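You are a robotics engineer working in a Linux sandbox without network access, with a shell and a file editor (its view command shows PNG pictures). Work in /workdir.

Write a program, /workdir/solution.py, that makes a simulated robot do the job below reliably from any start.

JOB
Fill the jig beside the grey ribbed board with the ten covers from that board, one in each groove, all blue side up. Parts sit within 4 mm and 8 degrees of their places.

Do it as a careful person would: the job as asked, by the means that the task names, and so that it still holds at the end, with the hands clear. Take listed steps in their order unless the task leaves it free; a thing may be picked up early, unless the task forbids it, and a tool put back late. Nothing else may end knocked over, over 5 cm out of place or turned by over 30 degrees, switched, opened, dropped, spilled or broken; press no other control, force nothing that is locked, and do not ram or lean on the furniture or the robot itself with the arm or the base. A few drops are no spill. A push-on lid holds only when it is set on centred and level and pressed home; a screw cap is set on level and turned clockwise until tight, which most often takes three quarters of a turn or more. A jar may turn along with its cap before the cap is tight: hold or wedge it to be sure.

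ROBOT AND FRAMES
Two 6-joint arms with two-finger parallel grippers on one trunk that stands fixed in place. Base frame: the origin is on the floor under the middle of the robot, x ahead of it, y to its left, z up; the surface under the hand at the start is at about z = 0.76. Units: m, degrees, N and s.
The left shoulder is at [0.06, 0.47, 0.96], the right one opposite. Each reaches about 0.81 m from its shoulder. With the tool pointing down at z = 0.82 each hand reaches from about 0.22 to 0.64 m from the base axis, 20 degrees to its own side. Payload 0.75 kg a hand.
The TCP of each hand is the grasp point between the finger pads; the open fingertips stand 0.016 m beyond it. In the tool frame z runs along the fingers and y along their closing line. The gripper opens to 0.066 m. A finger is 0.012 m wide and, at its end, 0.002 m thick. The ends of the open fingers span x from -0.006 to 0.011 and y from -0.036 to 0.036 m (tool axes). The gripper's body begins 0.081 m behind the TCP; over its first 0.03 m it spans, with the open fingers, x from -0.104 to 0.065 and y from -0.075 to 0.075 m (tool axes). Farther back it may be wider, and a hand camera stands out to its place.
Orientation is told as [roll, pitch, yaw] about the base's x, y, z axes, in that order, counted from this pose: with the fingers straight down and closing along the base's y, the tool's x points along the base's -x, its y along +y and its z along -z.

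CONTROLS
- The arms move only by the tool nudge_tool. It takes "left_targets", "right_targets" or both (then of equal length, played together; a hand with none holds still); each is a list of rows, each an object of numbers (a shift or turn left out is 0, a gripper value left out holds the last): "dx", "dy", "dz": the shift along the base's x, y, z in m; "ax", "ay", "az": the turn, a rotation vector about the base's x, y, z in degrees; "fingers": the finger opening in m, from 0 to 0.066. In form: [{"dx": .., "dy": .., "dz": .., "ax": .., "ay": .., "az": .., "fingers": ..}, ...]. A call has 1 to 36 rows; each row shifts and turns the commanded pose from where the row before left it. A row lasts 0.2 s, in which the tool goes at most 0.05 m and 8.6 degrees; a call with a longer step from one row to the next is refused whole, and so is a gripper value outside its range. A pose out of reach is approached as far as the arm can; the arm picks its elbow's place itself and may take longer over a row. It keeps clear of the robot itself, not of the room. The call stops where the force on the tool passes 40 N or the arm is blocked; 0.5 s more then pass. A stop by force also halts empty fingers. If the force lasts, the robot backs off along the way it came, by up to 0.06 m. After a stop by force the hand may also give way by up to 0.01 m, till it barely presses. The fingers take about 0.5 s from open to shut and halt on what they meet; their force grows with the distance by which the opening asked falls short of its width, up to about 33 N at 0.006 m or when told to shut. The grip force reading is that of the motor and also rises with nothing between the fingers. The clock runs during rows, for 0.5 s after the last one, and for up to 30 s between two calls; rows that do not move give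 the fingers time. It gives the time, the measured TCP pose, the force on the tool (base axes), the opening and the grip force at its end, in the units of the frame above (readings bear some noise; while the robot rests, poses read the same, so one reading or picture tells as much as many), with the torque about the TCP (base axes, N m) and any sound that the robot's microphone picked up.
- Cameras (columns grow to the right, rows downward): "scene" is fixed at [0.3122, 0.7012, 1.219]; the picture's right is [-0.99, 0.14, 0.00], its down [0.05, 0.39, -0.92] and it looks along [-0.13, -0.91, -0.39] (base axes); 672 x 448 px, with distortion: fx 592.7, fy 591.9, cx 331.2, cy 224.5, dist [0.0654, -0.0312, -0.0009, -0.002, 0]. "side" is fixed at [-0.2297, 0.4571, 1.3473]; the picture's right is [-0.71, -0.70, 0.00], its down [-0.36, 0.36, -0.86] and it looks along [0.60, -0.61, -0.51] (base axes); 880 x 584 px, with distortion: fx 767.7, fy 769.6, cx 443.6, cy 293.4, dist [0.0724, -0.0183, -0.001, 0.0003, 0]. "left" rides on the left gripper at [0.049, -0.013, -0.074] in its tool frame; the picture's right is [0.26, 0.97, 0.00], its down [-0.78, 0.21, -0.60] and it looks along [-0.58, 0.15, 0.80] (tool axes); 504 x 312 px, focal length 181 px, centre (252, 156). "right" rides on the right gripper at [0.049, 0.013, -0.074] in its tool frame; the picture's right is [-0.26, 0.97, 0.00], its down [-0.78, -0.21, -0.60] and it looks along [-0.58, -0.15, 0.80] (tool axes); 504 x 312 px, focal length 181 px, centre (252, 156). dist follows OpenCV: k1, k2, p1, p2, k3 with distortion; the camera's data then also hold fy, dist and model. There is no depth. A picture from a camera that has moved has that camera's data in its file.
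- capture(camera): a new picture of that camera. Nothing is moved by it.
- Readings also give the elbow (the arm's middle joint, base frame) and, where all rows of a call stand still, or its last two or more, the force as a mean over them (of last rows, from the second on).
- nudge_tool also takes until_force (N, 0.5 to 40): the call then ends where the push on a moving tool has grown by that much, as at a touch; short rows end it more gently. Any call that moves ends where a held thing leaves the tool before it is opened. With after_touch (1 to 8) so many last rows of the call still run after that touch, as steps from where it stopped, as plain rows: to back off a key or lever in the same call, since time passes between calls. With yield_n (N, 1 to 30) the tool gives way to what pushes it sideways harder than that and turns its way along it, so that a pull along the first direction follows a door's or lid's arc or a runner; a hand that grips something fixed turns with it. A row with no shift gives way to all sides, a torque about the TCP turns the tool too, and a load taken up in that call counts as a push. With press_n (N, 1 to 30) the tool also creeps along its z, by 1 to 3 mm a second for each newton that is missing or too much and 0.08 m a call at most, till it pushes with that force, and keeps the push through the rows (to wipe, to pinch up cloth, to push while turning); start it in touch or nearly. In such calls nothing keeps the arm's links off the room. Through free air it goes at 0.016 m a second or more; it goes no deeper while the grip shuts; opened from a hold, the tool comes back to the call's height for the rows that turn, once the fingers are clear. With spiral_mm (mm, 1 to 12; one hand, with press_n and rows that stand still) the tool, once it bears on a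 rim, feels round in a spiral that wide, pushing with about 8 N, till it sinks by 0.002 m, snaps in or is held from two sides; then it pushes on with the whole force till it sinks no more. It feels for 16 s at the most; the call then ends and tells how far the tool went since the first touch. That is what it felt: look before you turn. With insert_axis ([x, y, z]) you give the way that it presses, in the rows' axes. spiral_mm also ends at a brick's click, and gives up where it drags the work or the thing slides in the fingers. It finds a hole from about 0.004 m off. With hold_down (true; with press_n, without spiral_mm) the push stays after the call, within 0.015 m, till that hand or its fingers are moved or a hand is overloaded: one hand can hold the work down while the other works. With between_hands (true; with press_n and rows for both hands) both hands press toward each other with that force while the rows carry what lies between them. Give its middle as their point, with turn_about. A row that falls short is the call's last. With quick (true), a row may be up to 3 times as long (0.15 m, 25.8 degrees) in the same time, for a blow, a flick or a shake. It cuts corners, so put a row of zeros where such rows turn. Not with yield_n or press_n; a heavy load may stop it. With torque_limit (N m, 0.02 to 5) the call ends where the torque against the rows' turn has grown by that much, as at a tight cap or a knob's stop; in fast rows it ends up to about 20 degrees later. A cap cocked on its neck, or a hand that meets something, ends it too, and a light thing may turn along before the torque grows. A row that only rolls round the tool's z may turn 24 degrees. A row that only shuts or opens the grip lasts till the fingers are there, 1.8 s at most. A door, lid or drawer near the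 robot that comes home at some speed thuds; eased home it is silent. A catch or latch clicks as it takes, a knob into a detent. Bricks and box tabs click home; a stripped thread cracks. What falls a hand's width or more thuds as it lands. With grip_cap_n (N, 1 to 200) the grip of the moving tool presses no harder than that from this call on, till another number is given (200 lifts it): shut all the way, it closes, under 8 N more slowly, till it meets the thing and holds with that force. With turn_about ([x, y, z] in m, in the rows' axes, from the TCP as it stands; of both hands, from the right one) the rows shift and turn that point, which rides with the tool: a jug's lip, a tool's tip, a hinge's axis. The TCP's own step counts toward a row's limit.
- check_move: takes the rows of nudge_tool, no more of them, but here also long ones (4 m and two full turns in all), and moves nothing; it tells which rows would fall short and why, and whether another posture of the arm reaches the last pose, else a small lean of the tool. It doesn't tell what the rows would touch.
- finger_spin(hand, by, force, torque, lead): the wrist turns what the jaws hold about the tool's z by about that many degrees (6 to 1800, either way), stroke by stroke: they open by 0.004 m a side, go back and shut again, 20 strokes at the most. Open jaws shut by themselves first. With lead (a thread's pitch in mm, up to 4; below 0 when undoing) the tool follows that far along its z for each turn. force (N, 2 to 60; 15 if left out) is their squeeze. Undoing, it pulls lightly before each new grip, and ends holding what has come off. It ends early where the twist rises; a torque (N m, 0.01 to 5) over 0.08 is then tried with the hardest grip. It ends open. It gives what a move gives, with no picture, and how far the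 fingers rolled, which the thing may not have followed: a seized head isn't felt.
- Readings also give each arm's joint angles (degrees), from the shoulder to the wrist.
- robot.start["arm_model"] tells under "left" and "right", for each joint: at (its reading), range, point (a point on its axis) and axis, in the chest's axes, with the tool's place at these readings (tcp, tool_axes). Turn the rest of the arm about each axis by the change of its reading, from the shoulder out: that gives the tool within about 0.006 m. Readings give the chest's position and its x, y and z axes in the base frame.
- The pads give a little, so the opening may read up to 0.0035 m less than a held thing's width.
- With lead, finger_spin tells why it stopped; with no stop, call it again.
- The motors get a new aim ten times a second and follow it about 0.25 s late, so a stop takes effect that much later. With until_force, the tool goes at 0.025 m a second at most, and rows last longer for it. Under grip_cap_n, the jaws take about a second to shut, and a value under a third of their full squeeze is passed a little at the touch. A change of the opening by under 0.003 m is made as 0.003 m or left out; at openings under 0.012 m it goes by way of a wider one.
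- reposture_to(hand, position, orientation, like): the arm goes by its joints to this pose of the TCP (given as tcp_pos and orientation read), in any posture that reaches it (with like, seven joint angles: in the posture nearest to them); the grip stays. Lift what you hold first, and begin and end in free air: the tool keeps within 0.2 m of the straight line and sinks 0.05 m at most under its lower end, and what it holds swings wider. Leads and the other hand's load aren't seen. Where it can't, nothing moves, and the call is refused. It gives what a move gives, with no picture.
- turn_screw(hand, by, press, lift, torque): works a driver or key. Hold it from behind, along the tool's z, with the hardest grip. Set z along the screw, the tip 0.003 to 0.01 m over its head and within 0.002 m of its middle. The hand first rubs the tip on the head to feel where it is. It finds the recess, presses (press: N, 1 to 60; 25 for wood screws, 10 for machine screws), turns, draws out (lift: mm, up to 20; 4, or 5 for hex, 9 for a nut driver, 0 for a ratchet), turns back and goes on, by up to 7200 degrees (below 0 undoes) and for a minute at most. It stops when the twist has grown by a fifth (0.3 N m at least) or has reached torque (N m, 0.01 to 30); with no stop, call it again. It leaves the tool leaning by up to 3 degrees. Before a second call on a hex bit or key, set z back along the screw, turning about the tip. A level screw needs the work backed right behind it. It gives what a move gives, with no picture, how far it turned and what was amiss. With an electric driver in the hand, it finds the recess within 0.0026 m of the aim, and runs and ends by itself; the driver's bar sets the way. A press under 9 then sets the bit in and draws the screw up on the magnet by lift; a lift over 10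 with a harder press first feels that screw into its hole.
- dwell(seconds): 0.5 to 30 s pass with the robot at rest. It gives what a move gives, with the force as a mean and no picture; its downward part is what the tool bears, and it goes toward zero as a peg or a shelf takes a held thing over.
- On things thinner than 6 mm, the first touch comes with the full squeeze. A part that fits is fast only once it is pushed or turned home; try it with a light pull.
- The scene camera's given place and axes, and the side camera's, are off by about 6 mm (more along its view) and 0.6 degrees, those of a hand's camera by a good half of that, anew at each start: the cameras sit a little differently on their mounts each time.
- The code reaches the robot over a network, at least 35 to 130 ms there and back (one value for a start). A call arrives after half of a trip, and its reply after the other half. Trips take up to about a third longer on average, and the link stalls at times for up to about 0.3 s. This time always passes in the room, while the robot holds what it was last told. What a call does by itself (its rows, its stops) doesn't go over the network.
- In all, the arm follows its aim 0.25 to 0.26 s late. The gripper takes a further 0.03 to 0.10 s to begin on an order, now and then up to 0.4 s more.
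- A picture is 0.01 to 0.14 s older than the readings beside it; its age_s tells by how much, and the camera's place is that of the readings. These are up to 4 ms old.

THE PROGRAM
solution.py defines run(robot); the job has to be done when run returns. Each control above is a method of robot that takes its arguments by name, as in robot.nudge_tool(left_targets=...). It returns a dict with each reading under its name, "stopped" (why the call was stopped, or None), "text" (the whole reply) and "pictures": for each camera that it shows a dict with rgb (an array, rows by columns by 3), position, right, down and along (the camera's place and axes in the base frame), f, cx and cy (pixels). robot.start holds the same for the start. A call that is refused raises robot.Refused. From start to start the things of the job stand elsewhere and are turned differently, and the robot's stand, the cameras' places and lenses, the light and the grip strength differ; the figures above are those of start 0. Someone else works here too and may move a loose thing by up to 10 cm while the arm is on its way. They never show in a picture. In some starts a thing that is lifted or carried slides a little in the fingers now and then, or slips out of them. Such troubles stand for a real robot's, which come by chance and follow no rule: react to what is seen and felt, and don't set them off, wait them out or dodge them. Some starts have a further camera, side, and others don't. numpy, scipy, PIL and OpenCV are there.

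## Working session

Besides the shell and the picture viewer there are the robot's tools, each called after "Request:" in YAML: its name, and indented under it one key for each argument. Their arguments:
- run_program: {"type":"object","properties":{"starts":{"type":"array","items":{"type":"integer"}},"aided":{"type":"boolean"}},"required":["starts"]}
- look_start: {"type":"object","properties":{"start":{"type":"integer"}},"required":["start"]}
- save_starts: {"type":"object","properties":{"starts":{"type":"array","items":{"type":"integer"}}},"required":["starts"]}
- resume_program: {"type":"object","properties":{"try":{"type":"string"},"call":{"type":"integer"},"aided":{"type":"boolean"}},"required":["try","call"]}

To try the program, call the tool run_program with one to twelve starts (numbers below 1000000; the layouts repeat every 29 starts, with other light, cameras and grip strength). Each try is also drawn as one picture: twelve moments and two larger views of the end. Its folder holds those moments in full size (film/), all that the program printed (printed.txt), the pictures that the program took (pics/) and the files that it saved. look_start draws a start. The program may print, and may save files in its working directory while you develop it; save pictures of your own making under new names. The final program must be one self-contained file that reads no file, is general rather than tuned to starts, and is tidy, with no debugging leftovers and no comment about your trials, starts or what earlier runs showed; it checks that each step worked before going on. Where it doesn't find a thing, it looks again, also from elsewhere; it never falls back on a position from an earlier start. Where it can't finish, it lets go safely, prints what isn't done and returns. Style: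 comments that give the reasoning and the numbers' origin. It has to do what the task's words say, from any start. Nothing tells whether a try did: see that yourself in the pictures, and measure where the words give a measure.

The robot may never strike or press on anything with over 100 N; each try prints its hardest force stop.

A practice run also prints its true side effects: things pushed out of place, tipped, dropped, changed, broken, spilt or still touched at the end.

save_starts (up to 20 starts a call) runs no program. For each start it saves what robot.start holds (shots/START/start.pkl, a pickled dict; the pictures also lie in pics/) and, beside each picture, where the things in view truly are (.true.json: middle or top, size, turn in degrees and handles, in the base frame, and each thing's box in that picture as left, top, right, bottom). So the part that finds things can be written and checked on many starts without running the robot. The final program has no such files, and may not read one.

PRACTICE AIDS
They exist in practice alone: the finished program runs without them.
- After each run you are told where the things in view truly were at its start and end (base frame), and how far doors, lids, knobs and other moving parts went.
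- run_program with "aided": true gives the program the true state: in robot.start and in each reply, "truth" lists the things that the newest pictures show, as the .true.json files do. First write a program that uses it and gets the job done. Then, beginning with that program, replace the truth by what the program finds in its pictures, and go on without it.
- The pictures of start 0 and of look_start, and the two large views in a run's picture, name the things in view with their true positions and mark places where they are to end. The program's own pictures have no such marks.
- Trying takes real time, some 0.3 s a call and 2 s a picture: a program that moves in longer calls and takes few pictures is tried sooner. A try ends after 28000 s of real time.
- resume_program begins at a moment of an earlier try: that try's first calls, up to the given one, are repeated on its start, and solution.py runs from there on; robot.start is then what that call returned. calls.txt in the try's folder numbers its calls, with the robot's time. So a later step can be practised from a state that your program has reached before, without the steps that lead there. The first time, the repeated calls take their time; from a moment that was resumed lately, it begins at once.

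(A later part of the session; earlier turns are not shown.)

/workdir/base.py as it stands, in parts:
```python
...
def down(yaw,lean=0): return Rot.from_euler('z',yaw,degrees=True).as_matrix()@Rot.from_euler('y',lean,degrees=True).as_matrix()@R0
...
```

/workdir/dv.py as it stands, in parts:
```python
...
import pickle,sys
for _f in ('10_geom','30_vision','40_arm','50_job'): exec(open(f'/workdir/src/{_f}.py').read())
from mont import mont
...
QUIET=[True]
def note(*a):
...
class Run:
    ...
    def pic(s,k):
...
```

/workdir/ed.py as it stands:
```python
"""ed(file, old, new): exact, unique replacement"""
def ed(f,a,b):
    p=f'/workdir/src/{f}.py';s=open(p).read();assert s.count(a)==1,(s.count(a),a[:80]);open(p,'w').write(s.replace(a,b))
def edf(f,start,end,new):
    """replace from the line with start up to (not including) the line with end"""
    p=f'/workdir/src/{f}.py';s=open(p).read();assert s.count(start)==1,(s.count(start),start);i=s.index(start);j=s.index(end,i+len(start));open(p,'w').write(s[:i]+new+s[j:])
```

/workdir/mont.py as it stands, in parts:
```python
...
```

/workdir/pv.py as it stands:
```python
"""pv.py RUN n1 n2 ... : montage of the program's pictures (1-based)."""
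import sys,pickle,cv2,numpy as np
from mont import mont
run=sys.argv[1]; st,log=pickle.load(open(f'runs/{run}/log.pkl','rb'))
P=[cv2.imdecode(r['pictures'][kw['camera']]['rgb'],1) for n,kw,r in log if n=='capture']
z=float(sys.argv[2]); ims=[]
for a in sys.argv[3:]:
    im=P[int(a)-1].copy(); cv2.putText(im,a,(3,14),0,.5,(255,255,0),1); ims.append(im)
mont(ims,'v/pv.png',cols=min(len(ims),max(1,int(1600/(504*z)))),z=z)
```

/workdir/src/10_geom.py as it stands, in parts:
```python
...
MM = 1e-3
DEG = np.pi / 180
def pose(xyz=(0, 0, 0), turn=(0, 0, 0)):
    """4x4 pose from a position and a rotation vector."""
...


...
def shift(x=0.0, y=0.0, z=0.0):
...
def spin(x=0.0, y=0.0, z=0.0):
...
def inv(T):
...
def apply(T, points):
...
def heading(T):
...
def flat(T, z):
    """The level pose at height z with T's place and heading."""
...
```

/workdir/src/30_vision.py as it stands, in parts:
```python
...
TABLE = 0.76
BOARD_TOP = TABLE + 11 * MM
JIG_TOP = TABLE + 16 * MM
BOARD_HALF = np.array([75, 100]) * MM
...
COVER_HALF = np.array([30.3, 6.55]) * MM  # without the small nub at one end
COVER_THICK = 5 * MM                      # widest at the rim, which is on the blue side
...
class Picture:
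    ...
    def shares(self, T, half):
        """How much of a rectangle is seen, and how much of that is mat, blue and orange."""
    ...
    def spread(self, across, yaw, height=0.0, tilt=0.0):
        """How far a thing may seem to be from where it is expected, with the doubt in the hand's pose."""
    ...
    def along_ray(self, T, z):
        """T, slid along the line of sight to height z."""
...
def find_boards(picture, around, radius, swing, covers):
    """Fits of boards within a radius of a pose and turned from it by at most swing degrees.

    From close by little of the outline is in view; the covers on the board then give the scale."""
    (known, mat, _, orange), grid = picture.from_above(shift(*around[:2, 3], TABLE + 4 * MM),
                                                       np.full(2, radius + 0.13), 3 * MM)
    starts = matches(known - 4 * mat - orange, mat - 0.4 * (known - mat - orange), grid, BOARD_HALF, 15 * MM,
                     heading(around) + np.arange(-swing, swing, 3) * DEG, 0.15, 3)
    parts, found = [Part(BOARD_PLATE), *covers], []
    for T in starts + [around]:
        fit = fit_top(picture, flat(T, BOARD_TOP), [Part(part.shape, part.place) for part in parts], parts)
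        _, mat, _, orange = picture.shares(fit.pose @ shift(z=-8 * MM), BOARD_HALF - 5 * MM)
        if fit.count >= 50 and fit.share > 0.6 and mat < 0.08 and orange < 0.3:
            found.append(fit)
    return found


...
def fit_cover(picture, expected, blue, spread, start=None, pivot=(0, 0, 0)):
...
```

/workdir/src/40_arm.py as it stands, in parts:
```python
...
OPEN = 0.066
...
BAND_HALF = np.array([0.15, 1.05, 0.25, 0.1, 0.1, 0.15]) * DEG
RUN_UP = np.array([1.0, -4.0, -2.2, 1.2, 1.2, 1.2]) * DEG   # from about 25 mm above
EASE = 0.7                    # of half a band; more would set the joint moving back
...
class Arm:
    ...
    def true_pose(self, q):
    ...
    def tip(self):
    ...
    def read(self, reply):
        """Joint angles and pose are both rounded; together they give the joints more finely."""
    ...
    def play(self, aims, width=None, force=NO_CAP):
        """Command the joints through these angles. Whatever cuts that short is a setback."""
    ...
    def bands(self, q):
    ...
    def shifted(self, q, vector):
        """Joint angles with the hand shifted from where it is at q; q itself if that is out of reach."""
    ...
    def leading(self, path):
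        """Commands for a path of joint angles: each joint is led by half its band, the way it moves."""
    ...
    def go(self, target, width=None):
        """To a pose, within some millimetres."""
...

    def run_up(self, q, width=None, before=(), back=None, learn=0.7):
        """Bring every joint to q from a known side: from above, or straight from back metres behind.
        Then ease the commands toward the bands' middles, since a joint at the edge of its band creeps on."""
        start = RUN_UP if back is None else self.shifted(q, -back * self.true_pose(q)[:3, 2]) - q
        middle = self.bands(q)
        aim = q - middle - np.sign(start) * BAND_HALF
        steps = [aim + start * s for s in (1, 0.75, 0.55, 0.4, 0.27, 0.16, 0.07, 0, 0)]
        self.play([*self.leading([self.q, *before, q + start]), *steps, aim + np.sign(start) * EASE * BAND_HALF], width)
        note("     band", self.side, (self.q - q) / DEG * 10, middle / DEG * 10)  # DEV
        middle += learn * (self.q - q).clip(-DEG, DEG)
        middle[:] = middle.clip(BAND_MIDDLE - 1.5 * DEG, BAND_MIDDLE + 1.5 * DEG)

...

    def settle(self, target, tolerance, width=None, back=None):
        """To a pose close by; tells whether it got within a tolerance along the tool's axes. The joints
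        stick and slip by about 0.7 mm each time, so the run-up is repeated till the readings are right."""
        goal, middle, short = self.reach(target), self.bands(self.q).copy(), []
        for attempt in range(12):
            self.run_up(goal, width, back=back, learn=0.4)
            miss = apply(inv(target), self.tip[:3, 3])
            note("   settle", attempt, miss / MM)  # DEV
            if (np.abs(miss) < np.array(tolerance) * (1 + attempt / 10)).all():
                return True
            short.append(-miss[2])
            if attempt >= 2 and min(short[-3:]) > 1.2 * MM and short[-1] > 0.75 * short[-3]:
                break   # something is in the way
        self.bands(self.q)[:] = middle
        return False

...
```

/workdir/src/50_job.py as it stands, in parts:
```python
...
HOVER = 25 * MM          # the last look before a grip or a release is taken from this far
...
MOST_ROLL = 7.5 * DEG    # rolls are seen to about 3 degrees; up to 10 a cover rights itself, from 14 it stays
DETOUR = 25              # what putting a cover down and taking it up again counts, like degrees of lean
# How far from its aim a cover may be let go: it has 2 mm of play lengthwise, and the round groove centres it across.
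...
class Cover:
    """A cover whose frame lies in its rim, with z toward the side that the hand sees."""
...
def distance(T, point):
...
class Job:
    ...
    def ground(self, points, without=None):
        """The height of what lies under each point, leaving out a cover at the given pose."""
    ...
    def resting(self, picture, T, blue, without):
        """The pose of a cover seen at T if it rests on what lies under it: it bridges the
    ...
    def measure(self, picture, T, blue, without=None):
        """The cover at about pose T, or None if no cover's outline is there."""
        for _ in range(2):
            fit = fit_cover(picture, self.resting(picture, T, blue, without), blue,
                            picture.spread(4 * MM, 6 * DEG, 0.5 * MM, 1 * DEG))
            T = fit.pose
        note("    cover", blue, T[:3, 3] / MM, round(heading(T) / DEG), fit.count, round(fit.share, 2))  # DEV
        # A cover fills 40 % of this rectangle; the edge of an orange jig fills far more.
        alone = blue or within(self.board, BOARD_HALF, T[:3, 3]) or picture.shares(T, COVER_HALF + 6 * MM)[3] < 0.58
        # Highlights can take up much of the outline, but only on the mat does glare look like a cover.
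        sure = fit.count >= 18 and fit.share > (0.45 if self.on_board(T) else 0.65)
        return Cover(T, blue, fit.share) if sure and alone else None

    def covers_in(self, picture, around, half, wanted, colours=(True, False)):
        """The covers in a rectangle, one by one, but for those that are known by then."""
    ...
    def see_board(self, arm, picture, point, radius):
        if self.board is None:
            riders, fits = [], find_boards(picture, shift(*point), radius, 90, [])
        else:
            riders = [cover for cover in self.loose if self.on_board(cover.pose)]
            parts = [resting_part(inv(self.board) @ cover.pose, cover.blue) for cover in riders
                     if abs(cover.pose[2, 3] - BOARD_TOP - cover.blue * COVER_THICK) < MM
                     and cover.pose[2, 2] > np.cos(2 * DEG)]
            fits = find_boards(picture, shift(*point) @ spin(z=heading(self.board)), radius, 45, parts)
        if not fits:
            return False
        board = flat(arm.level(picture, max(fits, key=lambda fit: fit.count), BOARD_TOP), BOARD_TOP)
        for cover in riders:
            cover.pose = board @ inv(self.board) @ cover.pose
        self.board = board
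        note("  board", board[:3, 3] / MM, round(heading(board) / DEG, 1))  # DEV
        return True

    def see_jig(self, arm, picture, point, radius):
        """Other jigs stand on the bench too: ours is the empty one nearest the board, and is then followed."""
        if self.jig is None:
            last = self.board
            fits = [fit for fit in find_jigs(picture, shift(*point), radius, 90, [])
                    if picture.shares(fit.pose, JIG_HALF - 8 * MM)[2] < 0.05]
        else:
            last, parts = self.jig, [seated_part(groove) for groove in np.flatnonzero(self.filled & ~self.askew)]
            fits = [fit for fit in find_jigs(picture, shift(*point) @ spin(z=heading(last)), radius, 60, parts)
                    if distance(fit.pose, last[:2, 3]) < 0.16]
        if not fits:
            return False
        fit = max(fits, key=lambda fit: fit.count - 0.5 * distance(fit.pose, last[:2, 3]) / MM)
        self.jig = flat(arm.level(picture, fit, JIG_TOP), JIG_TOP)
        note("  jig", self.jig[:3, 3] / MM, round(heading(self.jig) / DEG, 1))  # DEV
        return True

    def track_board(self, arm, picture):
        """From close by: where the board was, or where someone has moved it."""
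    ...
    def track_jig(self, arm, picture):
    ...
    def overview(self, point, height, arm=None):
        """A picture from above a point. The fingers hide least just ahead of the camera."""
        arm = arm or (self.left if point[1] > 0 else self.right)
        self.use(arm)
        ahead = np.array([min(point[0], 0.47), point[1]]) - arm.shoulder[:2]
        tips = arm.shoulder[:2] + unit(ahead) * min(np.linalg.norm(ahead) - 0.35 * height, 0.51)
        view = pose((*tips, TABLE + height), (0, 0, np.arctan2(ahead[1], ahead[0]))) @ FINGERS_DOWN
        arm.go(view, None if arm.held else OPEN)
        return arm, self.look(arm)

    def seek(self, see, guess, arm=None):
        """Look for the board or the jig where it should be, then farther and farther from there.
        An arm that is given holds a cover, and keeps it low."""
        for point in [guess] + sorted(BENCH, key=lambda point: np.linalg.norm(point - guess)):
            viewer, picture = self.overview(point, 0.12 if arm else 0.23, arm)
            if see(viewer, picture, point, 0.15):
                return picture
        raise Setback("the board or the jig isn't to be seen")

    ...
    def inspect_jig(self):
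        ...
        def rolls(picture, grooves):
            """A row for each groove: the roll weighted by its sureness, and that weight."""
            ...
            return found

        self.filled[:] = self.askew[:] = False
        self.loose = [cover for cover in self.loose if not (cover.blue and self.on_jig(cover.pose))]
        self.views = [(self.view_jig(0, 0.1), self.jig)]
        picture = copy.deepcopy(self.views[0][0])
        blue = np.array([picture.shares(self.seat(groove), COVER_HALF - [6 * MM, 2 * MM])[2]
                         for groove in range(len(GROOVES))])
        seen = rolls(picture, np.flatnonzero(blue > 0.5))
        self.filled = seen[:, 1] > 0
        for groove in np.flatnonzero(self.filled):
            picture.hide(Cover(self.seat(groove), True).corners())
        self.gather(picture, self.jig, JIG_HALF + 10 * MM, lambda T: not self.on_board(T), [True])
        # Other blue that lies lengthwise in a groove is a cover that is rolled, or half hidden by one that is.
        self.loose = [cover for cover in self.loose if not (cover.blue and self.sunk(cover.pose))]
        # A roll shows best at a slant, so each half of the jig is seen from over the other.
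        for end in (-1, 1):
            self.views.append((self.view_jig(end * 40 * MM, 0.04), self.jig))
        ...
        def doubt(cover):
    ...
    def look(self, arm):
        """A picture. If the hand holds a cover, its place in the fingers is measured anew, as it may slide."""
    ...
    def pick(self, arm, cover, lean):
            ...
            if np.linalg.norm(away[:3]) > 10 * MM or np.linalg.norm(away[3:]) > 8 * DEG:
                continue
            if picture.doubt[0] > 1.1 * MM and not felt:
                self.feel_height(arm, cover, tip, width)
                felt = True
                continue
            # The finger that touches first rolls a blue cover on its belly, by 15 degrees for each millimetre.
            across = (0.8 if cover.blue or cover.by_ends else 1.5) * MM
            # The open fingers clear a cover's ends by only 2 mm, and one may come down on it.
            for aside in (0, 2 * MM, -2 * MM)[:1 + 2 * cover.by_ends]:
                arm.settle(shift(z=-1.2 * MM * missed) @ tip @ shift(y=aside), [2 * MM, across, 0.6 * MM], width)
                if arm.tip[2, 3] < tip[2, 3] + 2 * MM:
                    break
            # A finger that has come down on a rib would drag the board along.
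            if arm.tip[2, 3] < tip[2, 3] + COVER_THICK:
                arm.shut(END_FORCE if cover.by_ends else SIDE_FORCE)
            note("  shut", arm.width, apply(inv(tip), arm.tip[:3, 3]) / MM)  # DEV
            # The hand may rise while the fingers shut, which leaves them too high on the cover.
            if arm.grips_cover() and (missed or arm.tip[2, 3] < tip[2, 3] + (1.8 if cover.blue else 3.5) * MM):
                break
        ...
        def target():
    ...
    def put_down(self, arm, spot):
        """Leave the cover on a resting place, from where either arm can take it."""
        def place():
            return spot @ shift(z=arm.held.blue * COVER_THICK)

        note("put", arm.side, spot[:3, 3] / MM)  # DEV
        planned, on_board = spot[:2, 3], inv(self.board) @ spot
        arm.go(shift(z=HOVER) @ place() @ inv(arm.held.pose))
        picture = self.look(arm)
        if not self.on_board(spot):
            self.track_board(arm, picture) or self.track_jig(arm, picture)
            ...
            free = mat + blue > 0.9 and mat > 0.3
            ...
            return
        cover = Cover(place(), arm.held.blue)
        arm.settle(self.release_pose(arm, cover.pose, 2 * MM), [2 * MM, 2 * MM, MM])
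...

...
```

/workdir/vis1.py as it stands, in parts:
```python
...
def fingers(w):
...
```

```bash
cd /workdir && cp -r src src_032 && cat > /tmp/e.py <<'E'
from ed import *
edf('40_arm', '    def run_up(self', '        note("     band"', '''    def run_up(self, q, width=None, before=(), back=None, plumb=0.0, learn=0.7):
        """Bring every joint to q from a known side: at a slant from above, with the last plumb metres straight
        down, or straight from back metres behind. Then ease the commands toward the bands' middles, since a
        joint at the edge of its band creeps on."""
        start = RUN_UP if back is None else self.shifted(q, -back * self.true_pose(q)[:3, 2]) - q
        middle, over = self.bands(q), self.shifted(q, [0, 0, plumb]) - q
        aim = q - middle - np.sign(start) * BAND_HALF
        steps = [aim + over + start * s for s in (1, 0.75, 0.55, 0.4, 0.27, 0.16, 0.07, 0)]
        steps += [aim + over * s for s in ((0.8, 0.5, 0.2, 0, 0) if plumb else (0,))]
        eased = aim + np.sign(start) * EASE * BAND_HALF
        self.play([*self.leading([self.q, *before, q + over + start]), *steps, eased], width)
''')
ed('40_arm', '''    def settle(self, target, tolerance, width=None, back=None):''', '''    def settle(self, target, tolerance, width=None, back=None, plumb=0.0):''')
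ed('40_arm', '''            self.run_up(goal, width, back=back, learn=0.4)
''', '''            rise = target[2, 3] + plumb - self.tip[2, 3]
            way_out = [self.shifted(self.q, [0, 0, s * rise]) for s in (0.6, 1, 1.3) if plumb and rise > 0]
            self.run_up(goal, width, way_out, back, plumb, learn=0.4)
''')
ed('40_arm', "# from about 25 mm above", "# from about 40 mm above and 25 mm aside")
ed('50_job', '''            # The open fingers clear a cover's ends by only 2 mm, and one may come down on it.
            for aside in (0, 2 * MM, -2 * MM)[:1 + 2 * cover.by_ends]:
                arm.settle(shift(z=-1.2 * MM * missed) @ tip @ shift(y=aside), [2 * MM, across, 0.6 * MM], width)
''', '''            aim = shift(z=-1.2 * MM * missed) @ tip
            # The hand comes straight down past whatever stands near the fingers.
            near = apply(aim, [[x * MM, y * MM, 0] for x in range(-21, 22, 3) for y in range(-48, 49, 3)])
            plumb = self.ground(near).max() + MM - aim[2, 3]
            # The open fingers clear a cover's ends by only 2 mm, and one may come down on it.
            for aside in (0, 2 * MM, -2 * MM)[:1 + 2 * cover.by_ends]:
                arm.settle(aim @ shift(y=aside), [2 * MM, across, 0.6 * MM], width, plumb=plumb)
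''')
ed('50_job', '''        for _ in range(2):
            fit = fit_cover(picture, self.resting(picture, T, blue, without), blue,
                            picture.spread(4 * MM, 6 * DEG, 0.5 * MM, 1 * DEG))
            T = fit.pose
''', '''        spread = picture.spread(4 * MM, 6 * DEG, 0.5 * MM, 1 * DEG)
        for _ in range(2):
            fit = fit_cover(picture, self.resting(picture, T, blue, without), blue, spread)
            T = fit.pose
        # One that seems to lean on the jig may as well lie on the mat beside it; only its size tells.
        on_mat = picture.along_ray(flat(T, T[2, 3]), TABLE + blue * COVER_THICK)
        middle = apply(on_mat, np.outer([-18 * MM, 0, 18 * MM], [1, 0, 0]))
        if T[2, 3] > on_mat[2, 3] + 3 * MM and self.ground(middle, without).max() == TABLE:
            fit = max(fit_cover(picture, on_mat, blue, spread), fit, key=lambda fit: fit.count)
            T = fit.pose
''')
ed('30_vision', '''        _, mat, _, orange = picture.shares(fit.pose @ shift(z=-8 * MM), BOARD_HALF - 5 * MM)
        if fit.count >= 50 and fit.share > 0.6 and mat < 0.08 and orange < 0.3:
''', '''        seen, mat, blue, orange = picture.shares(fit.pose @ shift(z=-8 * MM), BOARD_HALF - 5 * MM)
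        # Ten covers take up 30 % of a board. Less of its outline will do if it is just where it was.
        grey = seen > 0.15 and mat < 0.08 and orange < 0.3 and blue + orange < 0.55
        unmoved = np.linalg.norm(fit.pose[:2, 3] - around[:2, 3]) < 12 * MM
        if grey and fit.share > 0.6 and fit.count >= (32 if unmoved else 50):
''')
ed('50_job', '''            fits = find_boards(picture, shift(*point) @ spin(z=heading(self.board)), radius, 45, parts)
''', '''            fits = [fit for fit in find_boards(picture, shift(*point) @ spin(z=heading(self.board)), radius, 45, parts)
                    if distance(fit.pose, self.board[:2, 3]) < MOST_MOVED]
''')
ed('50_job', "if distance(fit.pose, last[:2, 3]) < 0.16]", "if distance(fit.pose, last[:2, 3]) < MOST_MOVED]")
ed('50_job', '''DETOUR = 25 ''', '''MOST_MOVED = 0.16        # someone may move a thing by 0.1 m; what is seen much farther off is something else
DETOUR = 25 ''')
ed('50_job', '''        seen = rolls(picture, np.flatnonzero(blue > 0.5))
''', '''        seen = 0.05 * rolls(picture, np.flatnonzero(blue > 0.5))   # from straight above, rolls are a poor guess
''')
edf('50_job', '''        planned, on_board = spot''', '''        cover = Cover(place(), arm.held.blue)''', '''        self.bad_spots.append(spot[:2, 3])   # till it is seen to be free
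        on_board = inv(self.board) @ spot
        arm.go(shift(z=HOVER) @ place() @ inv(arm.held.pose))
        picture = self.look(arm)
        if self.on_board(spot):
            if not self.track_board(arm, picture):
                return
            spot = self.board @ on_board
            _, _, blue, orange = picture.shares(spot, COVER_HALF + [3 * MM, 12 * MM])
            if blue + orange > 0.1 or distance(place() @ inv(arm.held.pose), arm.tip[:2, 3]) > 15 * MM:
                return
        else:
            self.track_board(arm, picture) or self.track_jig(arm, picture)
            _, mat, blue, _ = picture.shares(spot, COVER_HALF + [8 * MM, 14 * MM])
            if mat + blue < 0.9 or mat < 0.3:
                return
        self.bad_spots.pop()
''')
ed('50_job', '''        An arm that is given holds a cover, and keeps it low."""''', '''        An arm that is given is about to work there, and looks from lower down."""''')
ed('50_job', "arm.go(view, None if arm.held else OPEN)\n        return arm, self.look(arm)", "arm.go(view, OPEN)\n        return arm, arm.look()")
E
python3 /tmp/e.py; grep -n "overview(\|seek(" src/50_job.py; cat > m39.py <<'E'
from dv import *
import re
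QUIET[0]=False
R=Run('032_start66')
class Rb: start=R.st
job=Job(Rb)
L=open('runs/032_start66/printed.txt').read().splitlines()
job.board=pose((.334,.026,BOARD_TOP),(0,0,-97*DEG))
for c in (158,170,184,191,212,242,360):
    k=[i+1 for i in R.caps].index(min(i+1 for i in R.caps if i+1>=c))+1
    p=R.pic(k);job.jig=pose((.345,-.155,JIG_TOP),(0,0,75*DEG))
    class A:
        def level(s,p,fit,h):
            turn = spin(*np.cross(fit.pose[:3, 2], [0, 0, 1]));pivot = shift(*p.tip[:3, 3]);ch = pivot @ turn @ inv(pivot);ch=shift(z=h-(ch@fit.pose)[2,3])@ch
            p.tip=ch@p.tip;p.doubt=np.array([fit.doubt[2], fit.doubt[3:5].max()]);return ch@fit.pose
    ok=job.track_jig(A(),p);job.loose=[]
    print(c,k,ok,[(apply(inv(job.jig),x.pose[:3,3])/MM) for x in job.covers_in(p,job.jig@shift(y=.09),np.full(2,.03),lambda T:True,[True])])
E
python3 m39.py | grep -v "level\|  jig"
```

```text
271:    def overview(self, point, height, arm=None):
281:    def seek(self, see, guess, arm=None):
285:            viewer, picture = self.overview(point, 0.12 if arm else 0.23, arm)
305:                self.seek(self.see_jig, self.jig[:2, 3])
353:        picture = self.seek(self.see_board, guess)
355:            picture = self.seek(self.see_board, self.board[:2, 3])
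358:            self.seek(self.see_jig, self.board[:2, 3] - [0, 0.18])
392:            arm, picture = self.overview(point + aside, 0.16)
590:            self.seek(self.see_board, self.board[:2, 3], arm)
    cover True [256.19 -99.47 765.09] 91 55 0.95
158 40 True [array([ 16.78,  93.83, -10.91])]
    cover True [ 246.31 -102.19  764.91] 90 55 1.0
170 44 True [array([ 16.79,  93.65, -11.09])]
    cover True [ 252.85 -102.72  765.12] 90 48 1.0
184 48 True [array([ 15.92,  93.7 , -10.88])]
    cover True [ 246.22 -102.13  765.  ] 90 58 1.0
191 50 True [array([ 16.82,  93.62, -11.  ])]
    cover True [ 259.41 -113.97  764.74] 92 58 1.0
212 57 True [array([ 17.02,  93.7 , -11.26])]
    cover True [ 246.66 -108.8   764.84] 90 58 1.0
242 63 True [array([ 10.14,  91.23, -11.16])]
    cover True [ 263.55 -118.16  774.5 ] 100 39 0.67
360 98 True [array([13.39, 88.84, -1.5 ])]
```

```bash
cd /workdir && cat > /tmp/e.py <<'E'
from ed import *
edf('50_job', '''        spread = picture.spread(4 * MM, 6 * DEG, 0.5 * MM, 1 * DEG)
''', '''        note("    cover"''', '''        def refine(T, lay):
            for _ in range(2):
                fit = fit_cover(picture, lay(T), blue, picture.spread(4 * MM, 6 * DEG, 0.5 * MM, 1 * DEG))
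                T = fit.pose
            return fit

        def on_mat(T):
            return picture.along_ray(flat(T, T[2, 3]), TABLE + blue * COVER_THICK)

        fit = refine(T, lambda T: self.resting(picture, T, blue, without))
        # One that seems to lean on the jig may as well lie on the mat beside it; only its size tells.
        middle = apply(on_mat(T), np.outer([-15 * MM, 0, 15 * MM], [1, 0, 0]))
        if self.ground(middle, without).max() == TABLE:
            fit = max(fit, refine(T, on_mat), key=lambda fit: fit.count)
        T = fit.pose
''')
E
python3 /tmp/e.py; python3 m39.py | grep -v "level\|  jig"; python3 pv.py 032_start66 2 98
```

```text
    cover True [256.18 -99.51 765.07] 90 56 0.97
158 40 True [array([ 16.73,  93.83, -10.93])]
    cover True [ 246.31 -102.19  764.91] 90 55 1.0
170 44 True [array([ 16.79,  93.65, -11.09])]
    cover True [ 252.85 -102.7   765.12] 90 47 0.98
184 48 True [array([ 15.94,  93.71, -10.88])]
    cover True [ 246.22 -102.13  765.  ] 90 58 1.0
191 50 True [array([ 16.82,  93.62, -11.  ])]
    cover True [ 259.46 -113.89  764.95] 92 56 0.97
212 57 True [array([ 17.11,  93.67, -11.05])]
    cover True [ 246.67 -108.75  764.95] 90 58 1.0
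242 63 True [array([ 10.2 ,  91.24, -11.05])]
    cover True [ 260.33 -120.16  765.22] 92 58 1.0
360 98 True [array([ 10.64,  91.45, -10.78])]
```

View /workdir/v/pv.png

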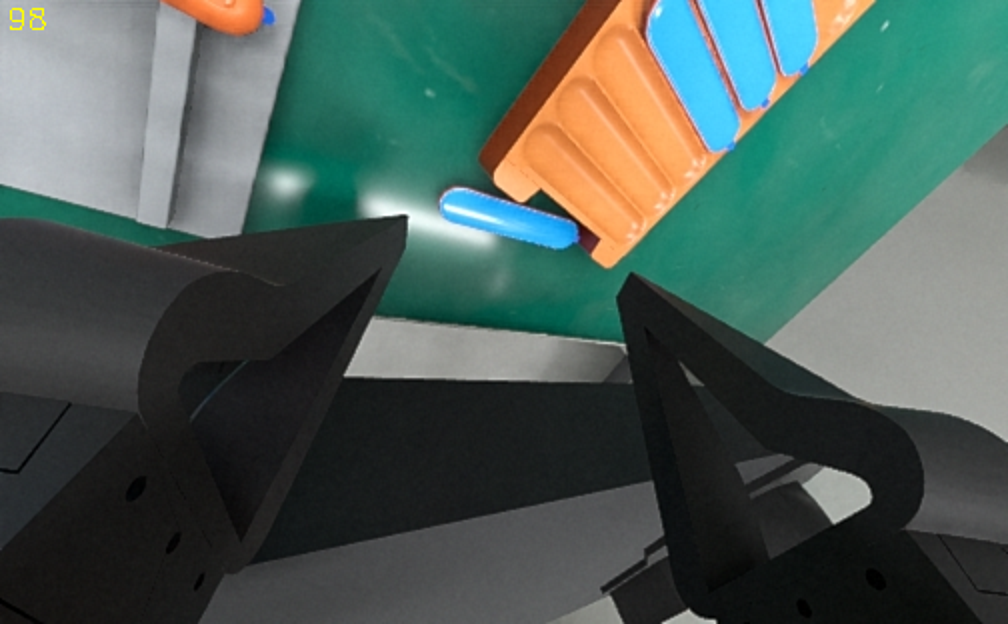

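```bash
cd /workdir && cat build.py && cat xr.py && wc src/* && cat src/10_geom* 
```

```text
import sys
final = 'final' in sys.argv
parts = ['10_geom', '30_vision', '40_arm', '50_job'] + ([] if final else ['90_dev'])
s = ''.join(open(f'src/{p}.py').read() for p in parts)
for a in sys.argv[1:]:
    if a.endswith('.py'): s += open(a).read()
if final: s = ''.join(l for l in s.splitlines(True) if not l.rstrip().endswith('# DEV'))
compile(s, 'solution.py', 'exec')
open('solution.py', 'w').write(s)
print(len(s.splitlines()), 'lines')

def resumed_job(robot):
    """Development only: a Job for a resumed try, with board and jig where they truly were at its start."""
    now = robot.start
    st, log = _pk.load(open(f'/workdir/runs/{NAME}/log.pkl', 'rb'))
    robot.start = st
    job = Job(robot)
    for arm in job.arms:
        arm.read(now); arm.take_over()
    for t in [t for n, kw, r in log[::-1] for t in r.get('truth') or []] + st.get('truth', []):
        if 'number eight' in t['name']: job.jig = pose((*t['centre'][:2], JIG_TOP), (0, 0, t['yaw'] * DEG))
        if t['name'] == 'ribbed board' and t['centre'][1] < .3: job.board = pose((*t['centre'][:2], BOARD_TOP), (0, 0, t['yaw'] * DEG))
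    return job
def tilts(job):
    for n, kw, r in job.robot.log[::-1]:
        tr = r.get('truth') or []
        J = [t for t in tr if 'number eight' in t['name']]
        if J:
            jig = pose(J[0]['centre'], (0, 0, J[0]['yaw'] * DEG))
            if jig[:3, 0] @ job.jig[:3, 0] < 0: jig = jig @ HALF_TURN
            out = np.full(10, -1.)
            for t in tr:
                p = apply(inv(jig), t['centre'])
                if 'moulded' in t['name'] and abs(p[0]) < .02 and abs(p[1]) < .08: out[np.abs(GROOVES - p[1]).argmin()] = t['tilt']
            return out.astype(int)
def _run(robot):
    resumed_job(robot).work()
   72   339  2073 src/10_geom.py
  468  3894 26835 src/30_vision.py
  317  2190 16710 src/40_arm.py
  883  6269 48702 src/50_job.py
   41   289  2291 src/90_dev.py
 1781 12981 96611 total
"""Fill the jig with the ten covers from the ribbed board, one in each groove, blue side up.

The arms read their poses some millimetres and degrees wrong, and a groove leaves about 1 mm of room.
So all is measured with the camera of the hand that is at work: its mount is found from its own
fingertips, and its height and tilt from the level tops of the board and the jig.

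A cover that lies blue side up is taken by its sides and let go just over a groove. One that lies
orange side up is passed to the other hand, which turns it over, and is laid down to be gripped anew.
At the end each cover is pressed level and the jig is inspected from three places.

Each step checks its result. If one fails (a cover slips, a thing has been moved), the hands draw
back, all ten covers are looked for again, and the work goes on from what is then seen.
"""
import copy
import itertools
from collections import namedtuple

import cv2
import numpy as np
from scipy.spatial.transform import Rotation

MM = 1e-3
DEG = np.pi / 180


def pose(xyz=(0, 0, 0), turn=(0, 0, 0)):
    """4x4 pose from a position and a rotation vector."""
    T = np.eye(4)
    T[:3, :3] = cv2.Rodrigues(np.array(turn, float))[0]
    T[:3, 3] = xyz
    return T


def frame(R, xyz):
    T = np.eye(4)
    T[:3, :3] = Rotation.from_matrix(R).as_matrix()
    T[:3, 3] = xyz
    return T


def shift(x=0.0, y=0.0, z=0.0):
    return pose((x, y, z))


def spin(x=0.0, y=0.0, z=0.0):
    return pose(turn=(x, y, z))


def inv(T):
    return np.linalg.inv(T)


def apply(T, points):
    return np.asarray(points) @ T[:3, :3].T + T[:3, 3]


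def gap(A, B):
    """Shift and rotation vector, in outer axes, that take pose A to pose B."""
    return np.r_[B[:3, 3] - A[:3, 3], Rotation.from_matrix(B[:3, :3] @ A[:3, :3].T).as_rotvec()]


def heading(T):
    return np.arctan2(T[1, 0], T[0, 0])


def flat(T, z):
    """The level pose at height z with T's place and heading."""
    return pose((*T[:2, 3], z), (0, 0, heading(T)))


def unit(v):
    return v / np.maximum(np.linalg.norm(v, axis=-1, keepdims=True), 1e-12)
```

```bash
cd /workdir && cat src/40_arm*
```

```text
# ---------------------------------------------------------------------------
# Moving. Poses are those of the tip frame: tool axes, midway between the
# ends of the fingers.
# ---------------------------------------------------------------------------

TIP = shift(3 * MM, 0, 16 * MM)
FINGERS_DOWN = np.diag([-1.0, 1.0, -1.0, 1.0])
JOINTS = [0, 1, 3, 4, 5, 6]   # the third of the seven that are read never moves
WRIST = 0.216                 # from the wrist's centre to the fingertips
EASY_REACH = 0.55             # shoulder to wrist; beyond it the hand comes to rest less exactly
PLAN_REACH = 0.588
FULL_REACH = 0.598            # the elbow is straight at 0.606
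TRAVEL_HEIGHT = 0.80          # the tallest thing near the work, a hand roller, ends at 0.785
OPEN = 0.066
NO_CAP = 200                  # N; as a cap on the grip, this lifts it

# Friction lets each joint rest anywhere in a band round its command. The bands' middles and
# half widths were measured; the shoulder's is worth 20 mm at the fingertips. So every exact
# move ends with a run-up, which brings each joint to a known edge of its band.
BAND_MIDDLE = np.array([0.0, 1.3, 0.22, 0.0, -0.05, 0.0]) * DEG
BAND_HALF = np.array([0.15, 1.05, 0.25, 0.1, 0.1, 0.15]) * DEG
RUN_UP = np.array([1.0, -4.0, -2.2, 1.2, 1.2, 1.2]) * DEG   # from about 40 mm above and 25 mm aside
EASE = 0.7                    # of half a band; more would set the joint moving back


class Setback(Exception):
    """A step didn't work out; the scene has to be looked at anew."""


class Arm:
    """One arm, its gripper and its camera."""

    def __init__(self, robot, side):
        self.robot, self.side = robot, side
        model = robot.start["arm_model"][side]
        chest = frame(np.array(robot.start["chest axes"]).T, robot.start["chest position"])
        self.zero = np.radians(model["at"])[JOINTS]
        self.limits = np.radians(model["range"])[JOINTS]
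        self.points = apply(chest, np.array(model["point"])[JOINTS])
        self.axes = unit(np.array(model["axis"])[JOINTS] @ chest[:3, :3].T)
        self.home = chest @ frame(np.array(model["tool_axes"]).T, model["tcp"]) @ TIP
        self.shoulder = self.points[1]
        self.outward = np.sign(self.shoulder[1])

        # The hand truly is tilted by some degrees about its tips and some millimetres higher or
        # lower than it reads. Both are learned from the level tops of the board and the jig.
        self.tilt, self.lift = np.eye(4), 0.0
        self.doubt, self.levelled_at = np.array([6 * MM, 3 * DEG]), np.eye(4)
        self.middle = {"down": BAND_MIDDLE.copy(), "level": BAND_MIDDLE.copy()}
        self.held = None   # the Cover in the fingers, in the tip frame
        self.cap = NO_CAP
        self.read(robot.start)
        self.aim, self.carried_to = self.q.copy(), self.tip[:2, 3]

        shot = robot.start["pictures"][side]
        camera = frame(np.array([shot["right"], shot["down"], shot["along"]]).T, shot["position"])
        self.gain = white_balance(shot["rgb"])
        self.mount = calibrate_mount(shot, inv(self.tip) @ camera, self.gain, self.width)

    # Kinematics

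    def forward(self, q):
        """The tip's pose as it reads at joint angles q, and its Jacobian."""
        T, points, axes = np.eye(4), [], []
        for point, axis, angle in zip(self.points, self.axes, q - self.zero):
            points.append(apply(T, point))
            axes.append(T[:3, :3] @ axis)
            step = pose(turn=axis * angle)
            step[:3, 3] = point - step[:3, :3] @ point
            T = T @ step
        T = T @ self.home
        return T, np.vstack([np.cross(axes, T[:3, 3] - np.array(points)).T, np.transpose(axes)])

    def true_pose(self, q):
        T = self.forward(q)[0]
        return frame(self.tilt[:3, :3] @ T[:3, :3], T[:3, 3] + [0, 0, self.lift])

    @property
    def tip(self):
        return self.true_pose(self.q)

    def as_read(self, T):
        return frame(self.tilt[:3, :3].T @ T[:3, :3], T[:3, 3] - [0, 0, self.lift])

    def solve(self, target, q):
        """The joint angles near q for a true pose, or None."""
        target = self.as_read(target)
        for _ in range(60):
            T, J = self.forward(q)
            miss = gap(T, target)
            if np.abs(miss).max() < 1e-6:
                return q
            step = np.linalg.solve(J.T @ J + 1e-6 * np.eye(6), J.T @ miss)
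            q = q + step * min(1, 0.4 / np.abs(step).max())
        return None

    def wrist(self, tips):
        """From the shoulder to the wrist, for one pose or a stack of them."""
        return tips[..., :3, 3] - WRIST * tips[..., :3, 2] @ self.tilt[:3, :3] - self.shoulder

    def effort(self, tips, reach=PLAN_REACH):
        """How awkward poses with the fingers down are, counted like degrees of lean; inf if out of reach."""
        wrist = self.wrist(tips)
        stretch = np.linalg.norm(wrist, axis=-1)
        # The last joint can't point the tool's -x back at the shoulder.
        turnable = np.sum(unit(wrist[..., :2]) * unit(tips[..., :2, 0]), -1) < np.cos(22 * DEG)
        # The gripper's body stands out toward -x, and tall things stand at the back of the bench.
        overhang = tips[..., 0, :] @ [-0.107, 0, -0.11, 1] - 0.55
        effort = (0.02 * (stretch - 0.3) + 0.4 * (stretch - EASY_REACH).clip(0) + 0.3 * overhang.clip(0)) / MM
        return np.where(turnable & (stretch < reach), effort, np.inf)

    def posture(self, target):
        """Joint angles for a pose with the fingers down, or level and toward the other arm; or None."""
        wrist = self.wrist(target)
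        if np.linalg.norm(wrist) > FULL_REACH:
            return None
        waist = -self.outward * np.arctan2(wrist[1], wrist[0])
        if target[2, 2] < -0.5:
            guess = [waist, 0.5, 1.4, 0, 1.2, waist + self.outward * heading(target @ FINGERS_DOWN)]
        else:
            guess = [waist, 0.5, 2.3, 2.2, 1.4, -1.3 if target[0, 0] < 0 else 1.85]
        q = self.solve(target, np.array(guess))
        if q is None:
            return None
        q = (q + np.pi) % (2 * np.pi) - np.pi
        inside = (q > self.limits[:, 0] + 5 * DEG) & (q < self.limits[:, 1] - 5 * DEG)
        return q if inside.all() else None

    # Readings and pictures

    def read(self, reply):
        """Joint angles and pose are both rounded; together they give the joints more finely."""
        def reading(name):
            return reply[f"{self.side}_{name}"]

        turn = Rotation.from_euler("xyz", reading("orientation"), degrees=True).as_matrix()
        tip = frame(turn @ FINGERS_DOWN[:3, :3], reading("tcp_pos")) @ TIP
        q = np.radians(reading("joint angles"))[JOINTS]
        T, J = self.forward(q)
        weight = 1 / np.repeat([1e-4, 8e-4], 3)
        A = np.vstack([J * weight[:, None], np.eye(6) / 5e-4])
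        self.q = q + np.linalg.lstsq(A, np.r_[gap(T, tip) * weight, np.zeros(6)], rcond=None)[0]
        self.width = reading("width")

    def look(self):
        shot = self.robot.capture(camera=self.side)["pictures"][self.side]
        # The errors drift with the posture, so doubt comes back as the hand moves on.
        moved = min(np.linalg.norm(gap(self.levelled_at, self.tip) / np.repeat([0.15, 60 * DEG], 3)), 1)
        doubt = np.hypot(self.doubt, moved * np.array([2.5 * MM, 2 * DEG]))
        picture = Picture(shot, self.tip, self.mount, self.gain, self.width, doubt)
        trace(picture)  # DEV
        return picture

    def level(self, picture, fit, height):
        """Correct the hand's pose so that a fitted top is level and at its known height."""
        turn = spin(*np.cross(fit.pose[:3, 2], [0, 0, 1]))
        pivot = shift(*picture.tip[:3, 3])
        change = pivot @ turn @ inv(pivot)
        rise = height - (change @ fit.pose)[2, 3]
        self.tilt, self.lift = turn @ self.tilt, self.lift + rise
        self.doubt = picture.doubt = np.array([fit.doubt[2], fit.doubt[3:5].max()])
        self.levelled_at = picture.tip = self.tip
        note("   level", fit.count, round(fit.share, 2), "turn", gap(np.eye(4), turn)[3:5] / DEG, "rise", round(rise / MM, 1), "tilt", gap(np.eye(4), self.tilt)[3:5] / DEG, "lift", round(self.lift / MM, 1), "doubt", picture.doubt / [MM, DEG])  # DEV
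        return shift(z=rise) @ change @ fit.pose

    # Motion

    def take_over(self):
        """Rows count from the commanded pose, which can't be read; so set it, such that the arm stays put."""
        self.aim = self.q - self.bands(self.q)
        tcp = self.forward(self.aim)[0] @ inv(TIP)
        angles = Rotation.from_matrix((tcp @ FINGERS_DOWN)[:3, :3]).as_euler("xyz", degrees=True)
        try:
            self.read(self.robot.reposture_to(hand=self.side, position=tcp[:3, 3].tolist(), orientation=angles.tolist(),
                                              like=np.insert(np.degrees(self.aim), 2, 0).tolist()))
        except self.robot.Refused as refusal:
            print(f"The {self.side} arm's command is taken to be where it stands: {refusal}")

    def rows_to(self, aim):
        """Rows of at most 30 mm and 7 degrees that command the joints evenly to these angles."""
        for count in itertools.count(1 + int(np.abs(aim - self.aim).max() / (7 * DEG))):
            poses = [self.forward(q)[0] @ inv(TIP) for q in np.linspace(self.aim, aim, count + 1)]
            steps = np.array([gap(a, b) for a, b in zip(poses, poses[1:])]) / np.repeat([1, DEG], 3)
            if (np.linalg.norm(steps.reshape(-1, 2, 3), axis=-1) < [30 * MM, 7]).all():
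                self.aim = aim.copy()
                return [dict(zip(("dx", "dy", "dz", "ax", "ay", "az"), step)) for step in steps.tolist()]

    def play(self, aims, width=None, force=NO_CAP):
        """Command the joints through these angles. Whatever cuts that short is a setback."""
        rows, options = [row for aim in aims for row in self.rows_to(aim)], {}
        if width is not None:
            # Under a low cap the fingers stall up to 6 mm short of an opening, so it lasts only as long as a grip.
            rows[0]["fingers"] = width
            options["grip_cap_n"], self.cap = min(force, self.cap), force
        for first in range(0, len(rows), 36):
            try:
                reply = self.robot.nudge_tool(**{f"{self.side}_targets": rows[first:first + 36]}, **options)
            except self.robot.Refused as refusal:
                raise Setback(f"a move of the {self.side} arm was refused: {refusal}") from None
            self.read(reply)
            if self.held:
                self.check_hold()
            if reply["stopped"] or "out of reach" in reply["text"]:
                raise Setback(f"the {self.side} arm fell short: {reply['stopped'] or 'out of reach'}")

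    def grips_cover(self):
        """A cover is 13 mm wide and 61 to 63 mm long, and the pads give by up to 3.5 mm."""
        return 8.5 * MM < self.width < 15 * MM or 54 * MM < self.width < 64 * MM

    def check_hold(self):
        """A cover that slips may also roll on edge between the fingers, and is then still held by its faces."""
        self.carried_to = self.tip[:2, 3]
        if self.width < 1.2 * MM:
            self.held = None
            raise Setback(f"the {self.side} hand has lost its cover")
        if not (self.grips_cover() or self.held.on_edge):
            self.held.on_edge = True
            self.held.pose = self.held.pose @ shift(z=-8 * MM)   # it now stands out by up to that much more
            raise Setback(f"the cover has rolled on edge in the {self.side} hand")

    def set_fingers(self, width):
        self.play([self.aim] * 3, width)

    def shut(self, force):
        self.play([self.aim] * 3, 0.0, force)

    def bands(self, q):
        return self.middle["down" if self.forward(q)[0][2, 2] < -0.5 else "level"]

    def line(self, start, goal):
        """Joint angles from start to goal that keep the fingertips on a straight line."""
        ends = self.true_pose(start)[:3, 3], self.true_pose(goal)[:3, 3]
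        count = 1 + int(max(np.linalg.norm(ends[1] - ends[0]) / (55 * MM), np.abs(goal - start).max() / (12 * DEG)))
        path = []
        for s in np.linspace(0, 1, count + 1)[1:]:
            q = start + (goal - start) * s
            on_line = self.solve(frame(self.true_pose(q)[:3, :3], ends[0] + (ends[1] - ends[0]) * s), q)
            path.append(q if on_line is None or np.abs(on_line - q).max() > 40 * DEG else on_line)
        return path

    def shifted(self, q, vector):
        """Joint angles with the hand shifted from where it is at q; q itself if that is out of reach."""
        moved = self.solve(shift(*vector) @ self.true_pose(q), q)
        return q if moved is None else moved

    def leading(self, path):
        """Commands for a path of joint angles: each joint is led by half its band, the way it moves."""
        leads = [np.tanh((b - a) / (0.1 * DEG)) * BAND_HALF for a, b in zip(path, path[1:])]
        return [q - self.bands(q) + lead for q, lead in zip(path, leads[:1] + leads)]

    def move_by(self, vector):
        """Straight toward the work or away from it, which a run-up is not."""
        commands = self.leading([self.q] + [self.shifted(self.q, s * np.array(vector)) for s in (0.3, 0.7, 1)])
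        self.play(commands + commands[-1:])

    def travel(self, target):
        """The joint angles that carry the hand over the bench to above a pose, and the posture there."""
        goal = self.posture(target)
        if goal is None:
            raise Setback(f"a pose is out of the {self.side} arm's reach")
        start, end = (self.shifted(q, [0, 0, max(TRAVEL_HEIGHT - self.true_pose(q)[2, 3], 0) + 15 * MM])
                      for q in (self.q, goal))
        return [start] + self.line(start, end), goal

    def pass_through(self, target, width=None):
        self.play(self.leading([self.q] + self.travel(target)[0]), width)

    def go(self, target, width=None):
        """To a pose, within some millimetres."""
        path, goal = self.travel(target)
        self.run_up(goal, width, before=path)

    def run_up(self, q, width=None, before=(), back=None, plumb=0.0, learn=0.7):
        """Bring every joint to q from a known side: at a slant from above, with the last plumb metres straight
        down, or straight from back metres behind. Then ease the commands toward the bands' middles, since a
        joint at the edge of its band creeps on."""
        start = RUN_UP if back is None else self.shifted(q, -back * self.true_pose(q)[:3, 2]) - q
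        middle, over = self.bands(q), self.shifted(q, [0, 0, plumb]) - q
        aim = q - middle - np.sign(start) * BAND_HALF
        steps = [aim + over + start * s for s in (1, 0.75, 0.55, 0.4, 0.27, 0.16, 0.07, 0)]
        steps += [aim + over * s for s in ((0.8, 0.5, 0.2, 0, 0) if plumb else (0,))]
        eased = aim + np.sign(start) * EASE * BAND_HALF
        self.play([*self.leading([self.q, *before, q + over + start]), *steps, eased], width)
        note("     band", self.side, (self.q - q) / DEG * 10, middle / DEG * 10)  # DEV
        middle += learn * (self.q - q).clip(-DEG, DEG)
        middle[:] = middle.clip(BAND_MIDDLE - 1.5 * DEG, BAND_MIDDLE + 1.5 * DEG)

    def reach(self, target):
        """The joint angles for a pose close by."""
        goal = self.solve(target, self.q)
        if goal is None:
            raise Setback(f"a pose is out of the {self.side} arm's reach")
        return goal

    def settle(self, target, tolerance, width=None, back=None, plumb=0.0):
        """To a pose close by; tells whether it got within a tolerance along the tool's axes. The joints
        stick and slip by about 0.7 mm each time, so the run-up is repeated till the readings are right."""
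        goal, middle, short = self.reach(target), self.bands(self.q).copy(), []
        for attempt in range(12):
            rise = target[2, 3] + plumb - self.tip[2, 3]
            way_out = [self.shifted(self.q, [0, 0, s * rise]) for s in (0.6, 1, 1.3) if plumb and rise > 0]
            self.run_up(goal, width, way_out, back, plumb, learn=0.4)
            miss = apply(inv(target), self.tip[:3, 3])
            note("   settle", attempt, miss / MM)  # DEV
            if (np.abs(miss) < np.array(tolerance) * (1 + attempt / 10)).all():
                return True
            short.append(-miss[2])
            if attempt >= 2 and min(short[-3:]) > 1.2 * MM and short[-1] > 0.75 * short[-3]:
                break   # something is in the way
        self.bands(self.q)[:] = middle
        return False

    def press(self, height):
        """Come straight down on something by aiming for a height beyond it; 4 mm too far give 5 to 25 N."""
        self.move_by([0, 0, height - self.tip[2, 3]])
```

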